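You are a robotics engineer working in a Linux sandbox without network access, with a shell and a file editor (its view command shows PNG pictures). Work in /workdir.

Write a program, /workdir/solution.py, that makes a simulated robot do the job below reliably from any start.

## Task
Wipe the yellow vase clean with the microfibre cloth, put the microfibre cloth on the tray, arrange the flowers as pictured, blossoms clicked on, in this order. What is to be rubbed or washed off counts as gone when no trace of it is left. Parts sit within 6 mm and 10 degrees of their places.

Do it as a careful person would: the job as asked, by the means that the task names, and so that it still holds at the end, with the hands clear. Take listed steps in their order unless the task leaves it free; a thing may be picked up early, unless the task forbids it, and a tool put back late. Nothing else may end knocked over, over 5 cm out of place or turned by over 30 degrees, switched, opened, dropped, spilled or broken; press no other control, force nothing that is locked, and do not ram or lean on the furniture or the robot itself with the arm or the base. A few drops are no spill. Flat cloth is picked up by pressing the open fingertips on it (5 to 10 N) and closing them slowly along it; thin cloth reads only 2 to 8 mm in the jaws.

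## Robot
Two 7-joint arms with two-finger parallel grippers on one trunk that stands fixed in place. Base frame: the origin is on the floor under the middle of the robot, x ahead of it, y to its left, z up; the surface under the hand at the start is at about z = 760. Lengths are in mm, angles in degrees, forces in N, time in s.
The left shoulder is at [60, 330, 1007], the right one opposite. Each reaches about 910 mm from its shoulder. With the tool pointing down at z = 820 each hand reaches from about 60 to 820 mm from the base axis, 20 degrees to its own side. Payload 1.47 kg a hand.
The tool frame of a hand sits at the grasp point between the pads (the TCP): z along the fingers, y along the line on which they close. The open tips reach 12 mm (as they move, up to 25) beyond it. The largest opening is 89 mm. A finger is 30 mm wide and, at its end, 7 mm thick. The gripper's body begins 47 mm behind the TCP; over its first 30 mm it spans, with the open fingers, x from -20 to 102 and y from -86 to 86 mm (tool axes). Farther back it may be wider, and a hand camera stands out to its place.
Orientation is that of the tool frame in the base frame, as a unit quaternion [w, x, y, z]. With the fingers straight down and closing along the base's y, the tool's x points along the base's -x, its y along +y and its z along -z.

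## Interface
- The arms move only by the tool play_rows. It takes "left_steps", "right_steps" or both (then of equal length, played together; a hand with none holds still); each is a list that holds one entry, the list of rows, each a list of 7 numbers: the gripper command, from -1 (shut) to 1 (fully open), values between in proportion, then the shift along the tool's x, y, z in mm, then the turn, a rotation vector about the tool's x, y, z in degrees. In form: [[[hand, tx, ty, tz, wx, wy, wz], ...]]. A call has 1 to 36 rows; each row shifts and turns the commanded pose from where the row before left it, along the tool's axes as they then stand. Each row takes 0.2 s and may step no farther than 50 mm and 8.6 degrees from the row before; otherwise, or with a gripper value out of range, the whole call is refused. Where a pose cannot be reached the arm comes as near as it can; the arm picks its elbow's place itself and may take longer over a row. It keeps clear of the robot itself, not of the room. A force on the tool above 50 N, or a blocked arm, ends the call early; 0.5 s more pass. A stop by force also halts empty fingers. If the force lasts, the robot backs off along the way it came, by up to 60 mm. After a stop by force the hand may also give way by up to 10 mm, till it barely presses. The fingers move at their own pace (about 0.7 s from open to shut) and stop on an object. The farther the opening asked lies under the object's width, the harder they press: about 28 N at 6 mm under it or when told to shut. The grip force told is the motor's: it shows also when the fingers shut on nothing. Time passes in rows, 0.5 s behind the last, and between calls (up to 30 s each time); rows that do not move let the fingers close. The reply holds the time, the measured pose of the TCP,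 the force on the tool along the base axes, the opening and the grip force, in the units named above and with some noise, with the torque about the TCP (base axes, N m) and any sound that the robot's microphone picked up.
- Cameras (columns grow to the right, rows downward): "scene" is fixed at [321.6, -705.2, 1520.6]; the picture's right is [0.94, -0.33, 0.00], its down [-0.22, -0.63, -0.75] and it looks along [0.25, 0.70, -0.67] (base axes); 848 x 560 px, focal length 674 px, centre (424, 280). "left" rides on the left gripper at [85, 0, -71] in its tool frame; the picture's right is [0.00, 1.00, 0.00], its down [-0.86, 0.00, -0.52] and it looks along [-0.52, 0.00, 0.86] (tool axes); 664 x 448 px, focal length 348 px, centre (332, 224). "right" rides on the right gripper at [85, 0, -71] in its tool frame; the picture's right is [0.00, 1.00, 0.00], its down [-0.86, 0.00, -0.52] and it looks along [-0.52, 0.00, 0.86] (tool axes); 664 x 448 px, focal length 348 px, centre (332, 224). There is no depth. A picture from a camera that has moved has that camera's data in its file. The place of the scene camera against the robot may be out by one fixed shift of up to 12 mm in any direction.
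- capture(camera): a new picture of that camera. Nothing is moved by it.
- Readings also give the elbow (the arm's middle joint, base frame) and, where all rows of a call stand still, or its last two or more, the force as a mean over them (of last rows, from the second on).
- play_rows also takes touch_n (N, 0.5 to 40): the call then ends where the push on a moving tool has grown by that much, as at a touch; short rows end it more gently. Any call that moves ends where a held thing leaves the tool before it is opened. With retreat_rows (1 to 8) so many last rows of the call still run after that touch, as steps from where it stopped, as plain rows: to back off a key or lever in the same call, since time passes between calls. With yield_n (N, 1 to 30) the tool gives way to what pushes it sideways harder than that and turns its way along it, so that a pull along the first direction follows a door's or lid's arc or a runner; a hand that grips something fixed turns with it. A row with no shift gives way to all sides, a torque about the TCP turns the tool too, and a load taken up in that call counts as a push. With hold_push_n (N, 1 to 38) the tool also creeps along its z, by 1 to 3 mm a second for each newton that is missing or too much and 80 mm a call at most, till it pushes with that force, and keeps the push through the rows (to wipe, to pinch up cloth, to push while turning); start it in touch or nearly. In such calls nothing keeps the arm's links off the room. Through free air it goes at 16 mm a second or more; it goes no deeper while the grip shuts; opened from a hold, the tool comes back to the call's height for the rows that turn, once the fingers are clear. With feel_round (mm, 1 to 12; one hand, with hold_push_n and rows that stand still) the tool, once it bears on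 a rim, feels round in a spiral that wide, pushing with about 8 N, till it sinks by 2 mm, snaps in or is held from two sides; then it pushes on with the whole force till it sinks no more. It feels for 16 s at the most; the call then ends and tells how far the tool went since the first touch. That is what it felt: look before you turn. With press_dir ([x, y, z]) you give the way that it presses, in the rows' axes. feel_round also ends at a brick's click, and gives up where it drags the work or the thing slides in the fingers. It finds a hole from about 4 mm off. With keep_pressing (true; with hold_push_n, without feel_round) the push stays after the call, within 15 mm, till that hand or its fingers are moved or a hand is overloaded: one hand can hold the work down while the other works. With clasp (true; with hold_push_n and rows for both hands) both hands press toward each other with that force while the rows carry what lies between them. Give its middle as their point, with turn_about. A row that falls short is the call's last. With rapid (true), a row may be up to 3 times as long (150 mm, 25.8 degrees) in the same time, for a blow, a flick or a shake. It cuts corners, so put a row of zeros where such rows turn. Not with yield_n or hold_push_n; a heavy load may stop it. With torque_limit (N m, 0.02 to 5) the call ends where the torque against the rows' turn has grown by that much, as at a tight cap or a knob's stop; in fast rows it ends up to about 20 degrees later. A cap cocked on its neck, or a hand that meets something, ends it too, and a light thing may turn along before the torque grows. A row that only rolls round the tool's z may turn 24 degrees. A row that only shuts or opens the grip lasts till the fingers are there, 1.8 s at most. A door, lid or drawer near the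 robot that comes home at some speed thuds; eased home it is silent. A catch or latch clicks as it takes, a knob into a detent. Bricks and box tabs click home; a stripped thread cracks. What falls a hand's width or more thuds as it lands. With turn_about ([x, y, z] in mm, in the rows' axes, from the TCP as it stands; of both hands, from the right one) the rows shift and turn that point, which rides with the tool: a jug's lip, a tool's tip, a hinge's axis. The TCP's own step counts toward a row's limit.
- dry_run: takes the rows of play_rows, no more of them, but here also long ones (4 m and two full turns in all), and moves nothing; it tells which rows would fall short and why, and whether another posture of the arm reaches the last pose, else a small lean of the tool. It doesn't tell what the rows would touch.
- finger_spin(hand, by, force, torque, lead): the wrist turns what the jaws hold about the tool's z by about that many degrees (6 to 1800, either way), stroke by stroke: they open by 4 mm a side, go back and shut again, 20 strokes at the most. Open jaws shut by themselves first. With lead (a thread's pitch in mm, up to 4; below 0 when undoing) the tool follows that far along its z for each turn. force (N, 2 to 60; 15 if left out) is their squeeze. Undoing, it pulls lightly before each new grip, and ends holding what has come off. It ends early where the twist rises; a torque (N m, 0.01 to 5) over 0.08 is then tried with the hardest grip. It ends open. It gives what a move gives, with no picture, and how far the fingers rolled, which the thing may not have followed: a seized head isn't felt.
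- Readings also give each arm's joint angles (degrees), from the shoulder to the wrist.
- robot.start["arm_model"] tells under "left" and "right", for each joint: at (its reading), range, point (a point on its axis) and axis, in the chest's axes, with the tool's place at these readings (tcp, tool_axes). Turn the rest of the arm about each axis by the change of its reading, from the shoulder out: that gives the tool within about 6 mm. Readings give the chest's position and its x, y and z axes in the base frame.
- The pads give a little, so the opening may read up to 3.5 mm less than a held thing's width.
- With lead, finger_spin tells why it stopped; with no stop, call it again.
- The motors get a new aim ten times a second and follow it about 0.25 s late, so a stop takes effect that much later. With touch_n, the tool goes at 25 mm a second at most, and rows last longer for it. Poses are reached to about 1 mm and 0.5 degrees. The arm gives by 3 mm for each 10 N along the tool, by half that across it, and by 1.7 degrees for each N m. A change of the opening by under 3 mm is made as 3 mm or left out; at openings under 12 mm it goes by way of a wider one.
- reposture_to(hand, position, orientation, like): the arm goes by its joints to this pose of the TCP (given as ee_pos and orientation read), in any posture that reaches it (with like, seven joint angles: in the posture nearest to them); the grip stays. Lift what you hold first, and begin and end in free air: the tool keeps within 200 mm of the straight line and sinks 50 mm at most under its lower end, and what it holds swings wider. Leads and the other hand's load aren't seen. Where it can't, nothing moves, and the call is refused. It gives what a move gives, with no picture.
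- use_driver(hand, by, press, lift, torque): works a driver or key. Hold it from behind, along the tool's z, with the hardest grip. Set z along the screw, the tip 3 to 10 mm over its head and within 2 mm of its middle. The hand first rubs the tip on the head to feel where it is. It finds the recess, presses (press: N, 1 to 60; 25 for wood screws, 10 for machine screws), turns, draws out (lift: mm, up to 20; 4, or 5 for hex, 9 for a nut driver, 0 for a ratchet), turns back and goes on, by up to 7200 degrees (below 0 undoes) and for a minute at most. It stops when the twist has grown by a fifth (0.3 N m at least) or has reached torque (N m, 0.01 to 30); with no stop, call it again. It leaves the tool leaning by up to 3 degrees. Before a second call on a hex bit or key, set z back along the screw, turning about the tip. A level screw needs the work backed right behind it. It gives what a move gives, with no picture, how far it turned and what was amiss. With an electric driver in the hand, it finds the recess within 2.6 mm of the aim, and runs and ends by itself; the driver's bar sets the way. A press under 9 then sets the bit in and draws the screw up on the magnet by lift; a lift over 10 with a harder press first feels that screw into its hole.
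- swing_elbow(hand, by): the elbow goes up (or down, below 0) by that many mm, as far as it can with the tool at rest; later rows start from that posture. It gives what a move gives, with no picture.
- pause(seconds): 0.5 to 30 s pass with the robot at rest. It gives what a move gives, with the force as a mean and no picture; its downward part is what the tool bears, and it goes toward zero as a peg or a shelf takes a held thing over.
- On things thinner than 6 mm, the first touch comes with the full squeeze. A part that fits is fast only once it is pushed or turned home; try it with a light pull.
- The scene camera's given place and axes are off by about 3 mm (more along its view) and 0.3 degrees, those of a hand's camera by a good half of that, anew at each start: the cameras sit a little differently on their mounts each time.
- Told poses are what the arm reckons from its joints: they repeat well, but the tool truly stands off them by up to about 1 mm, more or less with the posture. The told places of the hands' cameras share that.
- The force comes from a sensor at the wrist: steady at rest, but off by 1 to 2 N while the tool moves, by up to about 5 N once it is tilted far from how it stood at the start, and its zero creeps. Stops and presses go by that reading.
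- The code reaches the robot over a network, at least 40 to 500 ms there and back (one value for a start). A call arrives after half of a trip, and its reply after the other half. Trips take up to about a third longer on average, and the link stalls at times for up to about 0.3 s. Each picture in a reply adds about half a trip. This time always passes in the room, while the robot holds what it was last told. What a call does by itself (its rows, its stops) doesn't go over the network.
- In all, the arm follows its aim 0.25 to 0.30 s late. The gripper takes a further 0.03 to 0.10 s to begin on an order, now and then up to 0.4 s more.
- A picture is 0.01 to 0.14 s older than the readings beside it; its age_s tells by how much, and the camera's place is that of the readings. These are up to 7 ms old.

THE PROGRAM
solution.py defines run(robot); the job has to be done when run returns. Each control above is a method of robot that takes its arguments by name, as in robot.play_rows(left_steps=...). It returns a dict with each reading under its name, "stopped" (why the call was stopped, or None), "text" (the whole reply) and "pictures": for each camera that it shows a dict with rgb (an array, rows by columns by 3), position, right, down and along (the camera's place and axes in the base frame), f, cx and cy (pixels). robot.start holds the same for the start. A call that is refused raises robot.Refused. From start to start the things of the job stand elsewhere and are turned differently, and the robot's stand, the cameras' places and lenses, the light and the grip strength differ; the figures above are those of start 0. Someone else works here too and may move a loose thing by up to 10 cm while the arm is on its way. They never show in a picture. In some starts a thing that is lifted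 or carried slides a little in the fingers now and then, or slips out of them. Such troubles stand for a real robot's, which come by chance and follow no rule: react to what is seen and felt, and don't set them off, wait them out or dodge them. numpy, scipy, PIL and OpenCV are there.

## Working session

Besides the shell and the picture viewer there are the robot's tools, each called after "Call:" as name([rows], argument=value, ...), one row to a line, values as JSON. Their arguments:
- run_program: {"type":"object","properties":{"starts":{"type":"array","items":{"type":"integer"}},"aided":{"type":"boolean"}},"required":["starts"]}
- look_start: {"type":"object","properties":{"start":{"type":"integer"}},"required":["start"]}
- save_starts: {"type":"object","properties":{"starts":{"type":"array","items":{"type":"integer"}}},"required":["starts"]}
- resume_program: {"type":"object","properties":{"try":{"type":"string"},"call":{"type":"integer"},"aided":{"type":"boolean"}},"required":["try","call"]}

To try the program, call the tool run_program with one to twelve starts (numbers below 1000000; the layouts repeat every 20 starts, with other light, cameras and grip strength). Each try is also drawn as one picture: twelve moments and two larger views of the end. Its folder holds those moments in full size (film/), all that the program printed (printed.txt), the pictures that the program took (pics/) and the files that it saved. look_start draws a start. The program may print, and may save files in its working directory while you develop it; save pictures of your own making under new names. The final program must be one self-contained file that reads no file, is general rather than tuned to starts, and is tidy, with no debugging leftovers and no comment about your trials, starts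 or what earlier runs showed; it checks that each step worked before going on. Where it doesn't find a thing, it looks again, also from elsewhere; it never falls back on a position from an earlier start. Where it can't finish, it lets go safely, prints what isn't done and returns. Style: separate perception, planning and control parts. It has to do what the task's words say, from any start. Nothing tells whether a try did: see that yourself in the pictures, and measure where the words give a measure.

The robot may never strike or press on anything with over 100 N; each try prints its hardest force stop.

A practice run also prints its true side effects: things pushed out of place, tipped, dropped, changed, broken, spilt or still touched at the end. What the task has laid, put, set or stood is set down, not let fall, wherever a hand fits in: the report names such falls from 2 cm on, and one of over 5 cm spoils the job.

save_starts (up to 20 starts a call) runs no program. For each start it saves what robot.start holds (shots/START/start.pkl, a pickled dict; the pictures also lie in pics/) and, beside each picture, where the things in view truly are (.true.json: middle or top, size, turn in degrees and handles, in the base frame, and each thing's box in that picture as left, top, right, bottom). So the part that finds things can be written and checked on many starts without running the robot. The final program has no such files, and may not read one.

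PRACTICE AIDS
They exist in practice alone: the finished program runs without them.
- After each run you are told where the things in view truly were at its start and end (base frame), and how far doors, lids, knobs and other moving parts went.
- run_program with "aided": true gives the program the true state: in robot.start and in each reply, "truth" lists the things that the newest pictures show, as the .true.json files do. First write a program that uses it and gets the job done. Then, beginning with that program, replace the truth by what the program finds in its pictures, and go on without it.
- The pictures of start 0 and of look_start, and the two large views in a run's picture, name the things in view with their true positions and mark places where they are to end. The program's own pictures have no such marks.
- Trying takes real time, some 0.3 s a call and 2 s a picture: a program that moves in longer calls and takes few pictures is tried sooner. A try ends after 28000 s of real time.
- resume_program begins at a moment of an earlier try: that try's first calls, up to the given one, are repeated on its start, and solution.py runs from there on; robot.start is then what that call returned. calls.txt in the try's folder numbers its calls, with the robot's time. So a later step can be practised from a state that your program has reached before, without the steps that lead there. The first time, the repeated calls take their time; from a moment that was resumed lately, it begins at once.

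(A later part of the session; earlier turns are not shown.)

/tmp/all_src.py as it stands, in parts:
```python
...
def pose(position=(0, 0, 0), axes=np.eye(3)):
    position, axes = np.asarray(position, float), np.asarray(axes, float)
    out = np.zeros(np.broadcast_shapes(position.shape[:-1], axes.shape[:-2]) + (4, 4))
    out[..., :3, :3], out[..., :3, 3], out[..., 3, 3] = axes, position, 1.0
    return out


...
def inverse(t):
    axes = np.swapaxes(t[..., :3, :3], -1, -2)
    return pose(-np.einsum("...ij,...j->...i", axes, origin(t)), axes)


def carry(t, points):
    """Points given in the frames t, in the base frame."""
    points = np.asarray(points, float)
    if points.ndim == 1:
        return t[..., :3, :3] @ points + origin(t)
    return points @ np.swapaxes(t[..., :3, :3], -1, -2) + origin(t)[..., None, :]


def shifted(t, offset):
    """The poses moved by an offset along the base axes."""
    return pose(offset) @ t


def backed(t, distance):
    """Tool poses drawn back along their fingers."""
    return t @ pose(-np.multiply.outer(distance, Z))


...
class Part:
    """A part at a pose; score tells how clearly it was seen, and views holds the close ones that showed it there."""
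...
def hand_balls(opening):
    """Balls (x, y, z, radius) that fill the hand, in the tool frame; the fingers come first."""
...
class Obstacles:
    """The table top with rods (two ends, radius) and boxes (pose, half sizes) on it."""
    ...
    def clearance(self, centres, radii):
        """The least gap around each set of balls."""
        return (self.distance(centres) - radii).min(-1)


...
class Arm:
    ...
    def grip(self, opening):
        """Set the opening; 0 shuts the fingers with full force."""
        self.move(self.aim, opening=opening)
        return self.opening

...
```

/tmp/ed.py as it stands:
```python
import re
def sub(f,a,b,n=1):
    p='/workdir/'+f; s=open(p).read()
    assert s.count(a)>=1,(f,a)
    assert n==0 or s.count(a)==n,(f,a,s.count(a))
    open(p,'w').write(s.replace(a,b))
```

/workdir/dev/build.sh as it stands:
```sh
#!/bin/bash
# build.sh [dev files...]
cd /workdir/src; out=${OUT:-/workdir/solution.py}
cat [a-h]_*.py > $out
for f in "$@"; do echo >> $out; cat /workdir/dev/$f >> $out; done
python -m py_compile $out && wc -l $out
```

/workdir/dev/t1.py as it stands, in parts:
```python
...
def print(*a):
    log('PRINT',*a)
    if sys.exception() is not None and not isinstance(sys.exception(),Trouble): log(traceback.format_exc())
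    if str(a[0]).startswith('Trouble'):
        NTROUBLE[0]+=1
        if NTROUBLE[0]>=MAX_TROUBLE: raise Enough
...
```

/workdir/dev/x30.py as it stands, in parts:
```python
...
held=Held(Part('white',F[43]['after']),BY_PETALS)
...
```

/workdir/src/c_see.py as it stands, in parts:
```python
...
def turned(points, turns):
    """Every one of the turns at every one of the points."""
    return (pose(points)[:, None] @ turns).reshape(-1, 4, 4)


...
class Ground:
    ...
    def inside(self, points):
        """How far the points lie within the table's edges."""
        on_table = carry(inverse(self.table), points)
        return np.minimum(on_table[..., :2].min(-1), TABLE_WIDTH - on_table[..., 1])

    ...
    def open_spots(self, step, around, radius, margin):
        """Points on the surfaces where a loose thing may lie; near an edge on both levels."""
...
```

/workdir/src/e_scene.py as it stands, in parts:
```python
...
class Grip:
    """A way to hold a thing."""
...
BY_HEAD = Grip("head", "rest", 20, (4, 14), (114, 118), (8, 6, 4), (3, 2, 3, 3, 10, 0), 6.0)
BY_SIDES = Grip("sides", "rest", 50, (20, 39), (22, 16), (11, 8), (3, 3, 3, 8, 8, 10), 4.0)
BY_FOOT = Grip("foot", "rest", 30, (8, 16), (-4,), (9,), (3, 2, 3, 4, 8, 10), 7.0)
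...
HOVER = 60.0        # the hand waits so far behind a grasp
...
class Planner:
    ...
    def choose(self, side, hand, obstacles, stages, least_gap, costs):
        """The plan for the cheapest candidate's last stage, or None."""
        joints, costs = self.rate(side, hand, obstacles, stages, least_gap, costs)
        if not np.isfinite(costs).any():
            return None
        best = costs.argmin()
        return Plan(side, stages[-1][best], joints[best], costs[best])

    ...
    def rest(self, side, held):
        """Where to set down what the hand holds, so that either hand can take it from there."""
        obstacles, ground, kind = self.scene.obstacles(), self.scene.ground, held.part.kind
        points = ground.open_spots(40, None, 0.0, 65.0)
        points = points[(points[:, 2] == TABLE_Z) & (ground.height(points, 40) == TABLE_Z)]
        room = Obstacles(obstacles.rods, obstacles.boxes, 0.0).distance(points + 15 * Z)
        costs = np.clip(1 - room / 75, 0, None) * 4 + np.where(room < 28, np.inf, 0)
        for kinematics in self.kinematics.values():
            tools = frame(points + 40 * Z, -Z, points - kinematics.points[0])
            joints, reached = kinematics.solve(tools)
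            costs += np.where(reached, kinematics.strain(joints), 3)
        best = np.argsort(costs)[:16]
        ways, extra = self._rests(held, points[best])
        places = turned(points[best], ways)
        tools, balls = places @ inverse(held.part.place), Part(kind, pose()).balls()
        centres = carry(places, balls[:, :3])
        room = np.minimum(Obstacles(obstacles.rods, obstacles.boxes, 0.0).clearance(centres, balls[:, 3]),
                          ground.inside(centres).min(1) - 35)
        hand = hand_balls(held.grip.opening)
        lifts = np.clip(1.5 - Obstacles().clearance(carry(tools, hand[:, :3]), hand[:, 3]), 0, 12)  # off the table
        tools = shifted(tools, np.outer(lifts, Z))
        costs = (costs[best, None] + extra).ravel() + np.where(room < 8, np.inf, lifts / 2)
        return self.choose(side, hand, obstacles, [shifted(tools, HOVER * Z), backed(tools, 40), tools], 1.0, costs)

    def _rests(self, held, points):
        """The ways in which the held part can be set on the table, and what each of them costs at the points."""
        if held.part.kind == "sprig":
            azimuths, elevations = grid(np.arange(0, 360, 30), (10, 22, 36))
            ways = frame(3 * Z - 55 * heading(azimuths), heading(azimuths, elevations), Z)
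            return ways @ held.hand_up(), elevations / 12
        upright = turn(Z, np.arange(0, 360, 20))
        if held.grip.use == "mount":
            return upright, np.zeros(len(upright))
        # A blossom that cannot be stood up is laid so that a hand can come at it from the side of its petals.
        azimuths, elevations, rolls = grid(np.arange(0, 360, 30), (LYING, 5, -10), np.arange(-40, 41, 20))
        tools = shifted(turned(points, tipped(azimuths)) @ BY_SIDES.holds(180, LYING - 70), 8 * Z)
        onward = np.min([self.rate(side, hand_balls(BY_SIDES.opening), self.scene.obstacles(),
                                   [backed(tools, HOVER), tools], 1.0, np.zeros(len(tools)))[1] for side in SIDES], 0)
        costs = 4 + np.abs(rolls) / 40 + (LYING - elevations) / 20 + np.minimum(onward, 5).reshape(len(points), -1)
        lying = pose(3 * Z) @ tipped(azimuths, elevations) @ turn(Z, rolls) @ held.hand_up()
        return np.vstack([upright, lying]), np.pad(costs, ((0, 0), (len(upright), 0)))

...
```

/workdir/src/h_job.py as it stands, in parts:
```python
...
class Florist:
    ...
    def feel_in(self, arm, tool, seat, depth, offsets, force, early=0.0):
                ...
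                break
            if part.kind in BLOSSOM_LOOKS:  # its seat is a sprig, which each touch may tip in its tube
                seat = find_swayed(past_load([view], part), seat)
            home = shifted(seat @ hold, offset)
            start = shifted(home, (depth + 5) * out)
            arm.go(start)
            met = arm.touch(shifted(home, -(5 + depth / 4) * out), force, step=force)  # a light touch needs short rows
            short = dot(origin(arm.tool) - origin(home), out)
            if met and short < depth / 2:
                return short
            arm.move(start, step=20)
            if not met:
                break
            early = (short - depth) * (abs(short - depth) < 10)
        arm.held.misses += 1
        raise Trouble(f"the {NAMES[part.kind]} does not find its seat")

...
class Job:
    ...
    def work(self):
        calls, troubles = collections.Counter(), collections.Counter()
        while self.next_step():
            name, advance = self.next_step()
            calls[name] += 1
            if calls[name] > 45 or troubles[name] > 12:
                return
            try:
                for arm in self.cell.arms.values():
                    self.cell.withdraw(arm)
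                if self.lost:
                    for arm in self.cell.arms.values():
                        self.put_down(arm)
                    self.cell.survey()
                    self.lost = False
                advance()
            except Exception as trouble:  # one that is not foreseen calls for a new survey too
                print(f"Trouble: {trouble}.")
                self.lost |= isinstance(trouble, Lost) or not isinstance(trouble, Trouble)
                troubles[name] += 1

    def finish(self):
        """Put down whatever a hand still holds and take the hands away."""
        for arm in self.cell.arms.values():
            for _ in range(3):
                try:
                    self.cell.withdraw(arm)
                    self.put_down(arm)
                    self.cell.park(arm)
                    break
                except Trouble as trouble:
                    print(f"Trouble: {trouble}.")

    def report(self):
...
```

```bash
cd /workdir; python - <<'E'
exec(open('/tmp/ed.py').read())
sub('src/h_job.py','if met and short < depth / 2:','if met and short < min(depth / 2, 8):')
E
grep -n "PLUG_SINKS\|PEG_SINKS\|PETAL\b\|PETAL_\|LYING" src/b_shapes.py; cat > /tmp/sd.py <<'E'
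import glob,re
for f in sorted(glob.glob('/workdir/runs/0[12]*_*/log.txt')):
    L=[l.rstrip() for l in open(f) if '#' not in l]; last=None; rel=''
    for i,l in enumerate(L):
        if 'pick ->' in l: last=l
        if 'relocate' in l: rel=l
        if ('seize' in l and ('sides' in l or 'foot' in l)) or (' shut to' in l and ('sides' in l or 'foot' in l)):
            print(f.split('/')[-2],l.split()[0],last.split('->')[1],'|',rel.split('err')[-1],'|',re.sub(r'.*(shut to|->)','',l)[:22])
E
python /tmp/sd.py | tail -40
```

```text
11:PLUG_SINKS = 21.0            # how far below the vase's rim that is
25:PETAL = np.array([(4.6, 0, 17), (6.1, 4.4, 16), (9.1, 7.5, 17.3), (12.8, 7.9, 20), (16.1, 5, 21.4), (18.1, 0, 22.8),
27:PETAL_HEIGHT, PETAL_TOP = 22.0, 24.0
28:PEG_SINKS, PEG_EARLY = 7.0, 1.2  # the peg meets it that much sooner than the pictures suggest
29:LYING = 21.0  # the elevation of its axis when it lies on its side
81:def tipped(azimuths, elevations=LYING):
83:    heights = 10.5 + (LYING - np.asarray(elevations)) / 4
021_start162 827.0  l sides50 c5.3 [277, 47, 791] t20 a49 |  [1.  2.  2.7] tilt 69/69 |  left sides 33.1
021_start169 634.2  r sides50 c5.3 [366, -274, 791] t20 a51 |  [-1.6 -1.6  2.8] tilt 70/69 |  right sides 32.7
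021_start172 758.6  l sides50 c5.4 [347, -154, 790] t20 a47 |  [-1.5  1.  -0.1] tilt 66/68 |  left sides 32.8
022_start1001 1252.2  l sides50 c9.2 [547, 37, 790] t20 a77 |  [-2.7 -1.1  0.5] tilt 68/68 |  10.5 mm on the pink b
022_start1001 1295.1  r sides50 c8.9 [551, 23, 795] t20 a89 |  [-3.6 -1.9  5.2] tilt 70/68 |  right sides 29.4
022_start1001 1330.9  r sides50 c6.2 [441, 112, 790] t40 a32 |  [0.3 1.  1.2] tilt 72/68 |  right sides 33.2
022_start1004 928.8  l sides50 c5.2 [255, -249, 797] t0 a1 |  [1.1 1.1 2.2] tilt 1/0 |  left sides 31.6
022_start1006 1124.2  l sides50 c5.4 [535, -62, 797] t20 a20 |  [-1.5  2.8  3.3] tilt 1/0 |  left sides 31.2
022_start1007 939.1  r sides50 c5.5 [473, -302, 791] t20 a51 |  [-0.8 -0.7  0.6] tilt 69/68 |  right sides 32.7
022_start1011 1009.1  l sides50 c8.4 [566, -50, 800] t0 a70 |  [0.4 0.4 2.3] tilt 70/69 |  left sides 29.2
022_start1014 1126.4  r sides50 c5.6 [476, -19, 798] t20 a20 |  [-0.6  0.7  1.1] tilt 1/0 |  right sides 31.2
023_start1000 1406.2  l sides50 c8.7 [565, 171, 791] t20 a88 |  [-1.   0.5 -0.3] tilt 70/69 |  left sides 29.6
023_start1000 1473.0  r sides50 c5.3 [399, 154, 792] t20 a51 |  [-0.2  1.2  0.9] tilt 70/69 |  right sides 32.8
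023_start1002 650.8  l sides50 c5.4 [285, -3, 791] t20 a50 |  [0.8 2.1 2.7] tilt 70/69 |  left sides 33.1
023_start1002 918.6  l sides50 c5.3 [276, 47, 791] t20 a48 |  [-0.1  2.3  2.3] tilt 68/69 |  left sides 32.8
023_start1010 1287.4  l sides50 c5.5 [334, -201, 792] t0 a68 |  [ 1.5 -0.3  0.4] tilt 68/68 |  left sides 32.9
023_start1010 1377.7  l sides50 c7.2 [618, -14, 799] t0 a1 |  [-1.5  1.8  1.1] tilt 1/0 |  left sides 32.4
023_start1017 1114.4  l sides50 c5.9 [437, 508, 791] t20 a49 |  [-0.4  2.7  0.4] tilt 69/68 |  left sides 33.1
023_start1023 817.1  r sides50 c5.1 [528, -123, 799] t0 a1 |  [2.4 0.  1.5] tilt 1/0 |  right sides 32.8
023_start1023 1067.9  r sides50 c5.4 [445, -382, 790] t20 a47 |  [-3.5 -2.5 -0.2] tilt 67/68 |  right sides 33.2
023_start1023 1229.1  r sides50 c7.8 [544, -248, 809] t20 a19 |  [ 1.5 -2.8  1.3] tilt 3/0 |  10.4 mm on the pink b
023_start1023 1269.9  r sides50 c9.1 [533, -224, 803] t20 a50 |  [ 0.9 -0.7  2.7] tilt 69/69 |  right sides 32.8
023_start1023 1385.9  r sides50 c8.8 [376, 10, 791] t20 a82 |  [-1.3  2.6  0.2] tilt 68/68 |  right sides 29.6
023_start1023 1432.6  l sides50 c5.3 [410, 188, 791] t20 a51 |  [-2.3  3.1  1.2] tilt 71/68 |  left sides 32.8
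023_start1029 690.3  r sides50 c5.3 [370, -282, 791] t20 a51 |  [-0.9 -0.6  2.8] tilt 70/69 |  right sides 33.2
024_start112 901.5  l sides50 c5.3 [346, -156, 790] t20 a46 |  [-1.9 -1.  -0.1] tilt 66/68 |  left sides 33.2
024_start113 830.6  r sides50 c5.3 [505, -26, 795] t20 a19 |  [-1.5 -0.9  1.2] tilt 2/0 |  right sides 29.6
024_start515 934.0  r sides50 c7.1 [570, -168, 791] t20 a49 |  [-0.3  0.4  0.7] tilt 69/68 |  right sides 33.2
024_start517 708.5  r sides50 c5.4 [348, 204, 791] t20 a49 |  [1.2 1.9 2.7] tilt 69/69 |  right sides 33.3
024_start517 889.8  l sides50 c9.8 [377, -22, 791] t20 a74 |  [-0.9 -1.4 -0.5] tilt 69/69 |  left sides 24.8
024_start517 1088.9  r sides50 c6.4 [398, 239, 791] t20 a49 |  [ 0.5 -0.7  0.4] tilt 69/68 |  right sides 33.3
025_start1008 1246.9  r sides50 c5.7 [467, -242, 790] t20 a54 |  [-5.6  0.5  2.9] tilt 73/69 |  right sides 32.7
025_start1021 907.7  l sides50 c9.4 [552, 40, 791] t20 a85 |  [0.6 0.5 1.1] tilt 69/68 |  10.4 mm on the pink b
025_start1021 1035.6  l sides50 c11.1 [519, 35, 790] t20 a74 |  [-0.3 -0.5  0.4] tilt 68/68 |  10.0 mm on the pink b
025_start1021 1086.3  r sides50 c9.7 [515, 17, 794] t20 a53 |  [ 0.5 -2.   5. ] tilt 70/68 |  0.0 mm on the pink bl
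025_start1021 1121.2  r foot30 c10.0 [585, 26, 800] t51 a130 |  [-1.9  1.5  2.5] tilt 179/180 |  right foot 13.2
025_start1021 1162.2  l sides50 c5.4 [446, 271, 791] t20 a50 |  [-0.1  1.1  2.9] tilt 70/69 |  left sides 32.8
025_start1024 620.6  l sides50 c5.3 [258, -249, 799] t0 a1 |  [3.6 0.7 1.6] tilt 1/0 |  0.0 mm on the white b
025_start1030 836.2  r sides50 c5.2 [616, -15, 799] t0 a1 |  [-3.3  0.9  1.1] tilt 1/0 |  right sides 32.3
025_start1030 956.8  l sides50 c5.4 [334, -203, 791] t20 a47 |  [ 0.2 -3.2  0.2] tilt 67/68 |  left sides 33.2
```

```bash
cd /workdir; grep -v "#" runs/025_start1024/log.txt | awk '$1>590 && $1<720' | cut -c1-170; cat src/b_shapes.py | sed -n 30,125p
```

```text
 591.8  2046   fit34 find_planted BUD_LOOK 4@113 0.69 d [0.7, 0.8, -1.7] [-1.1, -1.5, -2.8] err [-1.5 -2.9 -2.8] tilt 22/23
 591.8  2046 PICK white 0
 591.8  2046   pick -> l petals50 c0.8 [254, -247, 797] t1 a0
 608.6  2072   relocate -> fit35 white 0.79 [ 258. -249.  773.] err [3.6 0.7 1.6] tilt 1/0
 608.6  2073   pick -> l sides50 c5.3 [258, -249, 799] t0 a1
 618.1  2085   touch -> False 0.54 
 620.6  2089 PRINT Trouble: the left hand shut to 0.0 mm on the white blossom's sides.
 622.2  2092 PICK white 0
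 622.2  2093   pick -> l sides50 c6.4 [260, -245, 795] t20 a19
 630.0  2120   relocate -> fit36 white 0.71 [ 238. -153.  772.] err [3.8 1.2 1.1] tilt 1/0
 630.0  2120   pick -> l petals50 c0.2 [240, -152, 795] t11 a10
 630.0  2120 PICK white 0
 630.0  2121   pick -> l petals50 c0.2 [240, -152, 795] t11 a10
 649.3  2149   relocate -> fit37 white 0.73 [ 238. -153.  772.] err [3.5 1.3 1.1] tilt 1/0
 649.3  2149   pick -> l petals50 c0.2 [240, -151, 795] t11 a10
 658.1  2157   touch -> False 0.52 
 659.1  2158   seize -> left petals 31.7
 664.5  2166 CLICK 0 l  c0.1 [371, 13, 1053] t11 
 670.1  2179   fit38 find_held Hwhite 5@128 0.44 d [-0.4, -1.1, -1.7] [-0.4, -1.6, -1.7] err [ 2.7  1.8 -0.9] tilt 3/2
 678.2  2196   fit39 find_held Hwhite 5@133 0.51 d [-0.2, -1.2, -1.9] [-0.2, -1.6, -1.9] err [ 2.5  1.5 -1. ] tilt 3/2
 678.2  2197   fit40 find_planted BUD_LOOK 5@133 0.59 d [-0.7, -1.5, -0.3] [4.5, 9.5, -1.0] err [-0.2 -3.  -1.2] tilt 6/3
 681.1  2203   fit41 find_swayed BUD_LOOK 1@134 0.52 d [0.6, 0.7, -0.1] [0.6, 0.7, -0.1] err [ 1.6 -1.6 -0.2] tilt 6/3
 684.1  2209   touch -> True 12.46 
 685.7  2214   fit42 find_swayed BUD_LOOK 1@135 0.48 d [0.7, 0.1, -0.0] [0.7, 0.1, -0.0] err [ 0.9 -2.3 -1.5] tilt 6/3
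 688.6  2220   touch -> True 11.9 
 690.3  2226   fit43 find_swayed BUD_LOOK 1@136 0.50 d [0.6, 0.0, -0.0] [0.6, 0.0, -0.0] err [-1.  -3.7 -3.1] tilt 6/3
 693.6  2234   touch -> True 9.7 
 693.6  2234   feel_in -> 2.93
 695.0  2239   press -> 15 [380.5, 19.5, 1049.5] snap
 704.9  2261   fit44 find_crowned Pwhite 4@140 0.64 d [4.4, 9.1, -1.5] [5.4, 11.2, -1.6] err [ 2.7  2.9 -0.1] tilt 6/3
 704.9  2261 PICK pink 2
 704.9  2261   pick -> l petals50 c0.6 [411, -88, 795] t20 a20
 718.1  2286   relocate -> fit45 pink 0.70 [410. -89. 772.] err [ 2.4 -2.7  1.1] tilt 1/0
 718.1  2286   pick -> l petals50 c0.4 [415, -91, 795] t21 a20

# The frames of the stand, the tray and the leaflet sit on the table, with x away from their front.
STAND_SIZE = np.array([240.0, 220.0, 12.0])
STAND_SOCKETS = np.array([(90, 70, 40), (90, 0, 40), (90, -70, 40), (32, 35, 40), (32, -35, 40)], float)
STAND_PEGS = np.array([(-32, 71, 22), (-32, 19, 22), (-32, -34, 22), (-88, 71, 22), (-88, 19, 22)], float)
TRAY_SIZE, TRAY_RIM = np.array([363.0, 270.0, 5.0]), 30.0
LEAFLET_FACE = np.array([(-94, -210, 3), (-94, 210, 3), (38, 210, 265), (38, -210, 265)], float)
CLOTH_HEIGHT, CLOTH_RADIUS = 45.0, 62.0
BOTTLE_RADIUS, BOTTLE_HEIGHT = 38.0, 246.0

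# Rods (two ends and a radius) that fill each kind of part, and the height of its middle.
BLOSSOM_RODS = [(5 * Z, 13 * Z, 6.5)] + [(19 * Z, tip, 6.0) for tip in ring(12.3, 20, 5)]
PART_RODS = {
    "holder": [(12 * Z, carry(mouth, -5 * Z), 6.5) for mouth in HOLDER_MOUTHS]
    + [(a, b, 12.0) for a, b in zip(ring(27, 14, 8), np.roll(ring(27, 14, 8), 1, 0))],
    "sprig": [(2 * Z, 48 * Z, 2.5), (63 * Z, 84 * Z, 16.0), (102 * Z, 112 * Z, 6.0)],
    "pink": BLOSSOM_RODS,
    "white": BLOSSOM_RODS,
    "cloth": [(0 * Z, 0 * Z, CLOTH_RADIUS)],
}
NAMES = {"holder": "holder", "sprig": "sprig", "pink": "pink blossom", "white": "white blossom", "cloth": "cloth"}
PART_MIDDLES = {"holder": 28.0, "sprig": 59.0, "pink": 12.0, "white": 12.0}

SIDES = ("left", "right")
FULL_OPENING, EMPTY = 88.8, 1.5  # what the fingers read when open, and at most when shut on nothing
FINGER_BALLS = 23
CAMERA_IN_TOOL = frame([85.1, 0.0, -70.65], (-0.5171, 0, 0.8559), Y)


@dataclass(eq=False)
class Part:
    """A part at a pose; score tells how clearly it was seen, and views holds the close ones that showed it there."""
    kind: str
    place: np.ndarray
    score: float = 1.0
    views: list = field(default_factory=list)

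    def middle(self):
        return carry(self.place, PART_MIDDLES[self.kind] * Z)

    def is_standing_sprig(self):
        return self.kind == "sprig" and axis_of(self.place)[2] > 0.8

    def rods(self):
        return [(carry(self.place, a), carry(self.place, b), radius) for a, b, radius in PART_RODS[self.kind]]

    def balls(self):
        return np.array([(*centre, radius) for a, b, radius in self.rods()
                         for centre in np.linspace(a, b, int(norm(b - a) / max(radius, 7)) + 1)])


def tipped(azimuths, elevations=LYING):
    """Poses of a blossom on its side, facing those ways; with a lower elevation it leans on its petals alone."""
    heights = 10.5 + (LYING - np.asarray(elevations)) / 4
    return frame(np.multiply.outer(heights, Z), heading(azimuths, elevations), Z) @ pose(-14 * Z)


def finger_reach(opening):
    """How far the fingertips stand beyond the TCP."""
    return float(np.interp(opening, (0, 12, 30, 55, 72, 89), (24, 25, 24.5, 22, 18.5, 12)))


def hand_balls(opening):
    """Balls (x, y, z, radius) that fill the hand, in the tool frame; the fingers come first."""
    half, tip = opening / 2, finger_reach(opening)
    knuckle = np.array([0, np.interp(opening, (0, 30, 55, 89), (43, 56, 66, 76)),
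                        np.interp(opening, (0, 30, 55, 89), (-45, -47, -53, -66)), 13])
    hinge = np.array([0, half + 11, tip - 44, 13])
    finger = [(x, half + 3.3, tip - z, 3.3) for x in (-12.3, -6, 0, 6, 12.3) for z in (3.3, 9)]
    finger += [(x, half + 6.3, tip - z, 6.5) for x in (-9.3, 0, 9.3) for z in (18, 27, 36)]
    finger += [hinge + (x, 0, 0, -3) for x in (-7, 7)] + [(hinge + knuckle) / 2, knuckle]
    body = [(3, y, z, r) for y in (-27, 0, 27) for z, r in ((-68, 33), (-100, 37), (-130, 39))]
    camera = [(92, 0, -82, 27), (65, 0, -105, 15), (-46, 0, -92, 24), (-46, 0, -110, 24)]
    wrist = [(0, 0, -165, 50), (0, 45, -165, 20), (0, 0, -210, 55), (0, 0, -250, 58)]
    finger = np.array(finger, float)
    return np.vstack([finger, finger * (1, -1, 1, 1), body, camera, wrist])


def ball_pieces(balls):
    """Convex pieces around balls, given as rows of a centre and a radius."""
    corners = 1.08 * np.vstack([ring(1.0, 0.0, 8), ring(0.7, 0.7, 6), ring(0.7, -0.7, 6), Z, -Z])
    return [ball[:3] + ball[3] * corners for ball in balls]


def finger_pieces(opening):
    """Convex pieces that cover the fingers as the hand's camera sees them, in the tool frame."""
    half, tip = opening / 2, finger_reach(opening)
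    hinge, _, knuckle = ball_pieces(hand_balls(opening)[FINGER_BALLS - 3:FINGER_BALLS])
    pieces = [np.stack(grid((-15.5, 15.5), (half - 0.7, half + thick), (tip - start, tip - end)), 1)
              for thick, start, end in ((7.5, -0.5, 15), (13.5, 12, 50))]
    pieces.append(np.vstack([hinge, knuckle]))
    return pieces + [piece * (1, -1, 1) for piece in pieces]


def vase_radius(height):
    return np.interp(height, VASE_HEIGHTS, VASE_RADII)
```

```bash
cd /workdir; python - <<'E'
exec(open('/tmp/ed.py').read())
sub('src/e_scene.py','BY_SIDES = Grip("sides", "rest", 50, (20, 39), (22, 16), (11, 8), (3, 3, 3, 8, 8, 10), 4.0)','BY_SIDES = Grip("sides", "rest", 50, (8, 39), (22, 16), (11, 8), (3, 3, 4, 8, 8, 10), 4.0)  # or by its tube')
s=open('src/e_scene.py').read()
a=s.index('        best = np.argsort(costs)[:16]\n        ways, extra'); b=s.index('    def _rests(')
s=s[:a]+'''        order = np.argsort(costs)[:min(96, np.isfinite(costs).sum())]
        plans = (self._rest_at(side, held, points[order[i:i + 16]], costs[order[i:i + 16]])
                 for i in range(0, len(order), 16))
        return next(filter(None, plans), None)

    def _rest_at(self, side, held, points, costs):
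        obstacles, balls = self.scene.obstacles(), Part(held.part.kind, pose()).balls()
        ways, extra = self._rests(held, points)
        places = turned(points, ways)
        tools, centres = places @ inverse(held.part.place), carry(places, balls[:, :3])
        room = np.minimum(Obstacles(obstacles.rods, obstacles.boxes, 0.0).clearance(centres, balls[:, 3]),
                          self.scene.ground.inside(centres).min(1) - 35)
        hand = hand_balls(held.grip.opening)
        lifts = np.clip(1.5 - Obstacles().clearance(carry(tools, hand[:, :3]), hand[:, 3]), 0, 12)  # off the table
        tools = shifted(tools, np.outer(lifts, Z))
        costs = (costs[:, None] + extra).ravel() + np.where(room < 8, np.inf, lifts / 2)
        return self.choose(side, hand, obstacles, [shifted(tools, HOVER * Z), backed(tools, 40), tools], 1.0, costs)

'''+s[b:]
s=s.replace('obstacles, ground, kind = self.scene.obstacles(), self.scene.ground, held.part.kind\n        points = ground.open_spots(40','obstacles, ground = self.scene.obstacles(), self.scene.ground\n        points = ground.open_spots(40')
open('src/e_scene.py','w').write(s)
sub('src/h_job.py','''                    break
                except Trouble as trouble:
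                    print(f"Trouble: {trouble}.")''','''                    break
                except Exception as trouble:
                    print(f"Trouble: {trouble}.")''')
E
python dev/lint.py; cat dev/mocks.sh; cd dev; python x30.py | tail -8 | cut -c1-200; grep -n "find_tray\|find_stand\|find_leaflet\|find_bottle\|Ground.find" mock.py
```

```text
#!/bin/bash
cd /workdir/dev; L=${@:-0 1 2 3 4 5 6 7 17 9 10 11 12 13 14 15 19}
echo $L | tr ' ' '\n' | OMP_NUM_THREADS=1 xargs -P 2 -I{} sh -c 'python mock.py {} > /tmp/mock{}.txt 2>&1'
for i in $L; do echo == $i; grep -v -E "took|MOUNTED|handed|held|laid|let go" /tmp/mock$i.txt | uniq -c | cut -c1-125 | head -12; done
[320. 300. 760.] 3.0 176
Plan(side='right', tool=array([[  0. ,   1. ,   0. , 318.4],
       [  0.9,  -0. ,  -0.5,  22.7],
       [ -0.5,   0. ,  -0.9, 793.5],
       [  0. ,   0. ,   0. ,   1. ]]), joints=array([ 62.6,  21.4,  -1.9, 107.9, -13.4,  76.6, -21.3]), cost=np.float64(0.3842576535931536), grip=None, part=None, way=None) Plan(side='right', tool=arr
       [  -0.6,   -0.7,    0.3,  111.4],
       [  -0.5,    0. ,   -0.9, 1053.5],
       [   0. ,    0. ,    0. ,    1. ]]), joints=array([33.3, 27.4,  5.4, 64.7, 25.9, 93.3, 81.8]), cost=np.float64(0.45415278409966264), grip=None, part=None, way=None) {0: np.float64(0.353684637074
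148:Ground.find=classmethod(lambda c,v,k=None:W.ground); G["track"]=fit_
```

```bash
cd /workdir; timeout 570 dev/mocks.sh 2>&1 | tail -60; cat dev/cfg.py; dev/build.sh dbg.py cfg.py t1.py; df -h /workdir | tail -1; du -sh runs
```

```text
== 6
      1  516.5 set down sprig [352.3 152.5 764.6] tilt 80.0
      1 Done.
      1  815.7 END layout 6 mounted 11 dirty False calls 458 pics 188 cpu 45.1 {'path': (83, 4.1, 0.4), 'view': (18, 1.7, 0.1
== 7
      1 adding sprig
      1  520.3 set down sprig [345.1 261.  764.9] tilt 80.0
      1 Done.
      1  851.2 END layout 7 mounted 11 dirty False calls 474 pics 196 cpu 47.3 {'path': (89, 2.9, 0.2), 'view': (18, 1.8, 0.1
== 17
      1  533.7 set down sprig [427.5 132.4 765. ] tilt 80.0
      1 Done.
      1  882.3 END layout 17 mounted 11 dirty False calls 492 pics 200 cpu 48.9 {'path': (88, 4.2, 0.3), 'view': (18, 1.7, 0.
== 9
      1 adding white
      1  311.0    GAP rows right ground -0.2 [553.3 -82.1 787.8] ball 23
      1  311.0    GAP rows right vase -0.2 [553.3 -82.1 787.8] ball 23
      1  546.2    GAP rows left ground -0.0 [ 511.1 -246.5  787.3] ball 23
      1  546.2    GAP rows left vase -0.0 [ 511.1 -246.5  787.3] ball 23
      1  627.7 set down white [ 400.6 -299.7  761.1] tilt 0.0
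      1 Done.
      1  881.4 END layout 9 mounted 11 dirty False calls 486 pics 199 cpu 53.2 {'path': (94, 3.0, 0.2), 'view': (18, 1.5, 0.1
== 10
      1 adding sprig
      1  382.8    GAP rows right ground -0.2 [ 339.3 -123.4  784.6] ball 0
      1  382.8    GAP rows right vase -0.2 [ 339.3 -123.4  784.6] ball 0
      1  461.9    GAP rows right ground -0.1 [ 545.1 -176.8  796.6] ball 0
      1  817.4 set down pink [440.3 260.2 761.2] tilt 0.0
      1 Done.
      1  880.5 END layout 10 mounted 11 dirty False calls 493 pics 199 cpu 53.9 {'path': (93, 3.8, 0.4), 'view': (18, 1.7, 0.
== 11
      1  222.3    GAP rows right ground -0.1 [416.2  55.1 796.6] ball 2
      1 Done.
      1  860.1 END layout 11 mounted 11 dirty False calls 475 pics 194 cpu 47.4 {'path': (90, 3.4, 0.3), 'view': (18, 1.7, 0.
== 12
      1  472.9 set down sprig [467.5 147.6 764.6] tilt 80.0
      1  587.4    GAP rows right ground -1.1 [ 660.9 -270.6  795.9] ball 27
      1  857.1 set down pink [520.1 139.8 761.4] tilt 0.0
      1 Done.
      1  921.4 END layout 12 mounted 11 dirty False calls 513 pics 208 cpu 57.5 {'path': (97, 4.6, 0.5), 'view': (18, 1.7, 0.
== 13
      1  819.7 set down pink [359.8 179.6 761.2] tilt 0.0
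      1 Done.
      1  879.8 END layout 13 mounted 11 dirty False calls 488 pics 200 cpu 52.1 {'path': (92, 3.2, 0.3), 'view': (18, 1.8, 0.
== 14
      1  487.1    GAP rows right ground -0.1 [ 504.7 -174.6  802.4] ball 8
      1  771.5 set down pink [399.6 220.  761.4] tilt 0.0
      1 Done.
      1  834.6 END layout 14 mounted 11 dirty False calls 466 pics 193 cpu 48.9 {'path': (84, 4.1, 0.5), 'view': (18, 1.7, 0.
== 15
      1 adding sprig
      1  286.5    GAP rows right ground -0.9 [ 486.8 -386.8  791.8] ball 31
      1  441.4    GAP rows left parts -5.2 [ 408.2 -176.3  802.8] ball 23
      1  523.3 set down sprig [352.4  72.5 764.6] tilt 80.0
      1 Done.
      1  873.9 END layout 15 mounted 11 dirty False calls 489 pics 194 cpu 47.7 {'path': (91, 3.8, 0.2), 'view': (18, 1.8, 0.
== 19
      1 adding sprig
      1 Done.
      1  842.1 END layout 19 mounted 11 dirty False calls 465 pics 195 cpu 38.3 {'path': (91, 2.2, 0.2), 'view': (18, 1.4, 0.
MAX_TROUBLE=12
NO_WIPE=lambda s:100<=s<1000
NO_FLOWERS=lambda s:s<100
2816 /workdir/solution.py
/dev/vda        252G   16G   67G  19% /
14G	runs
```

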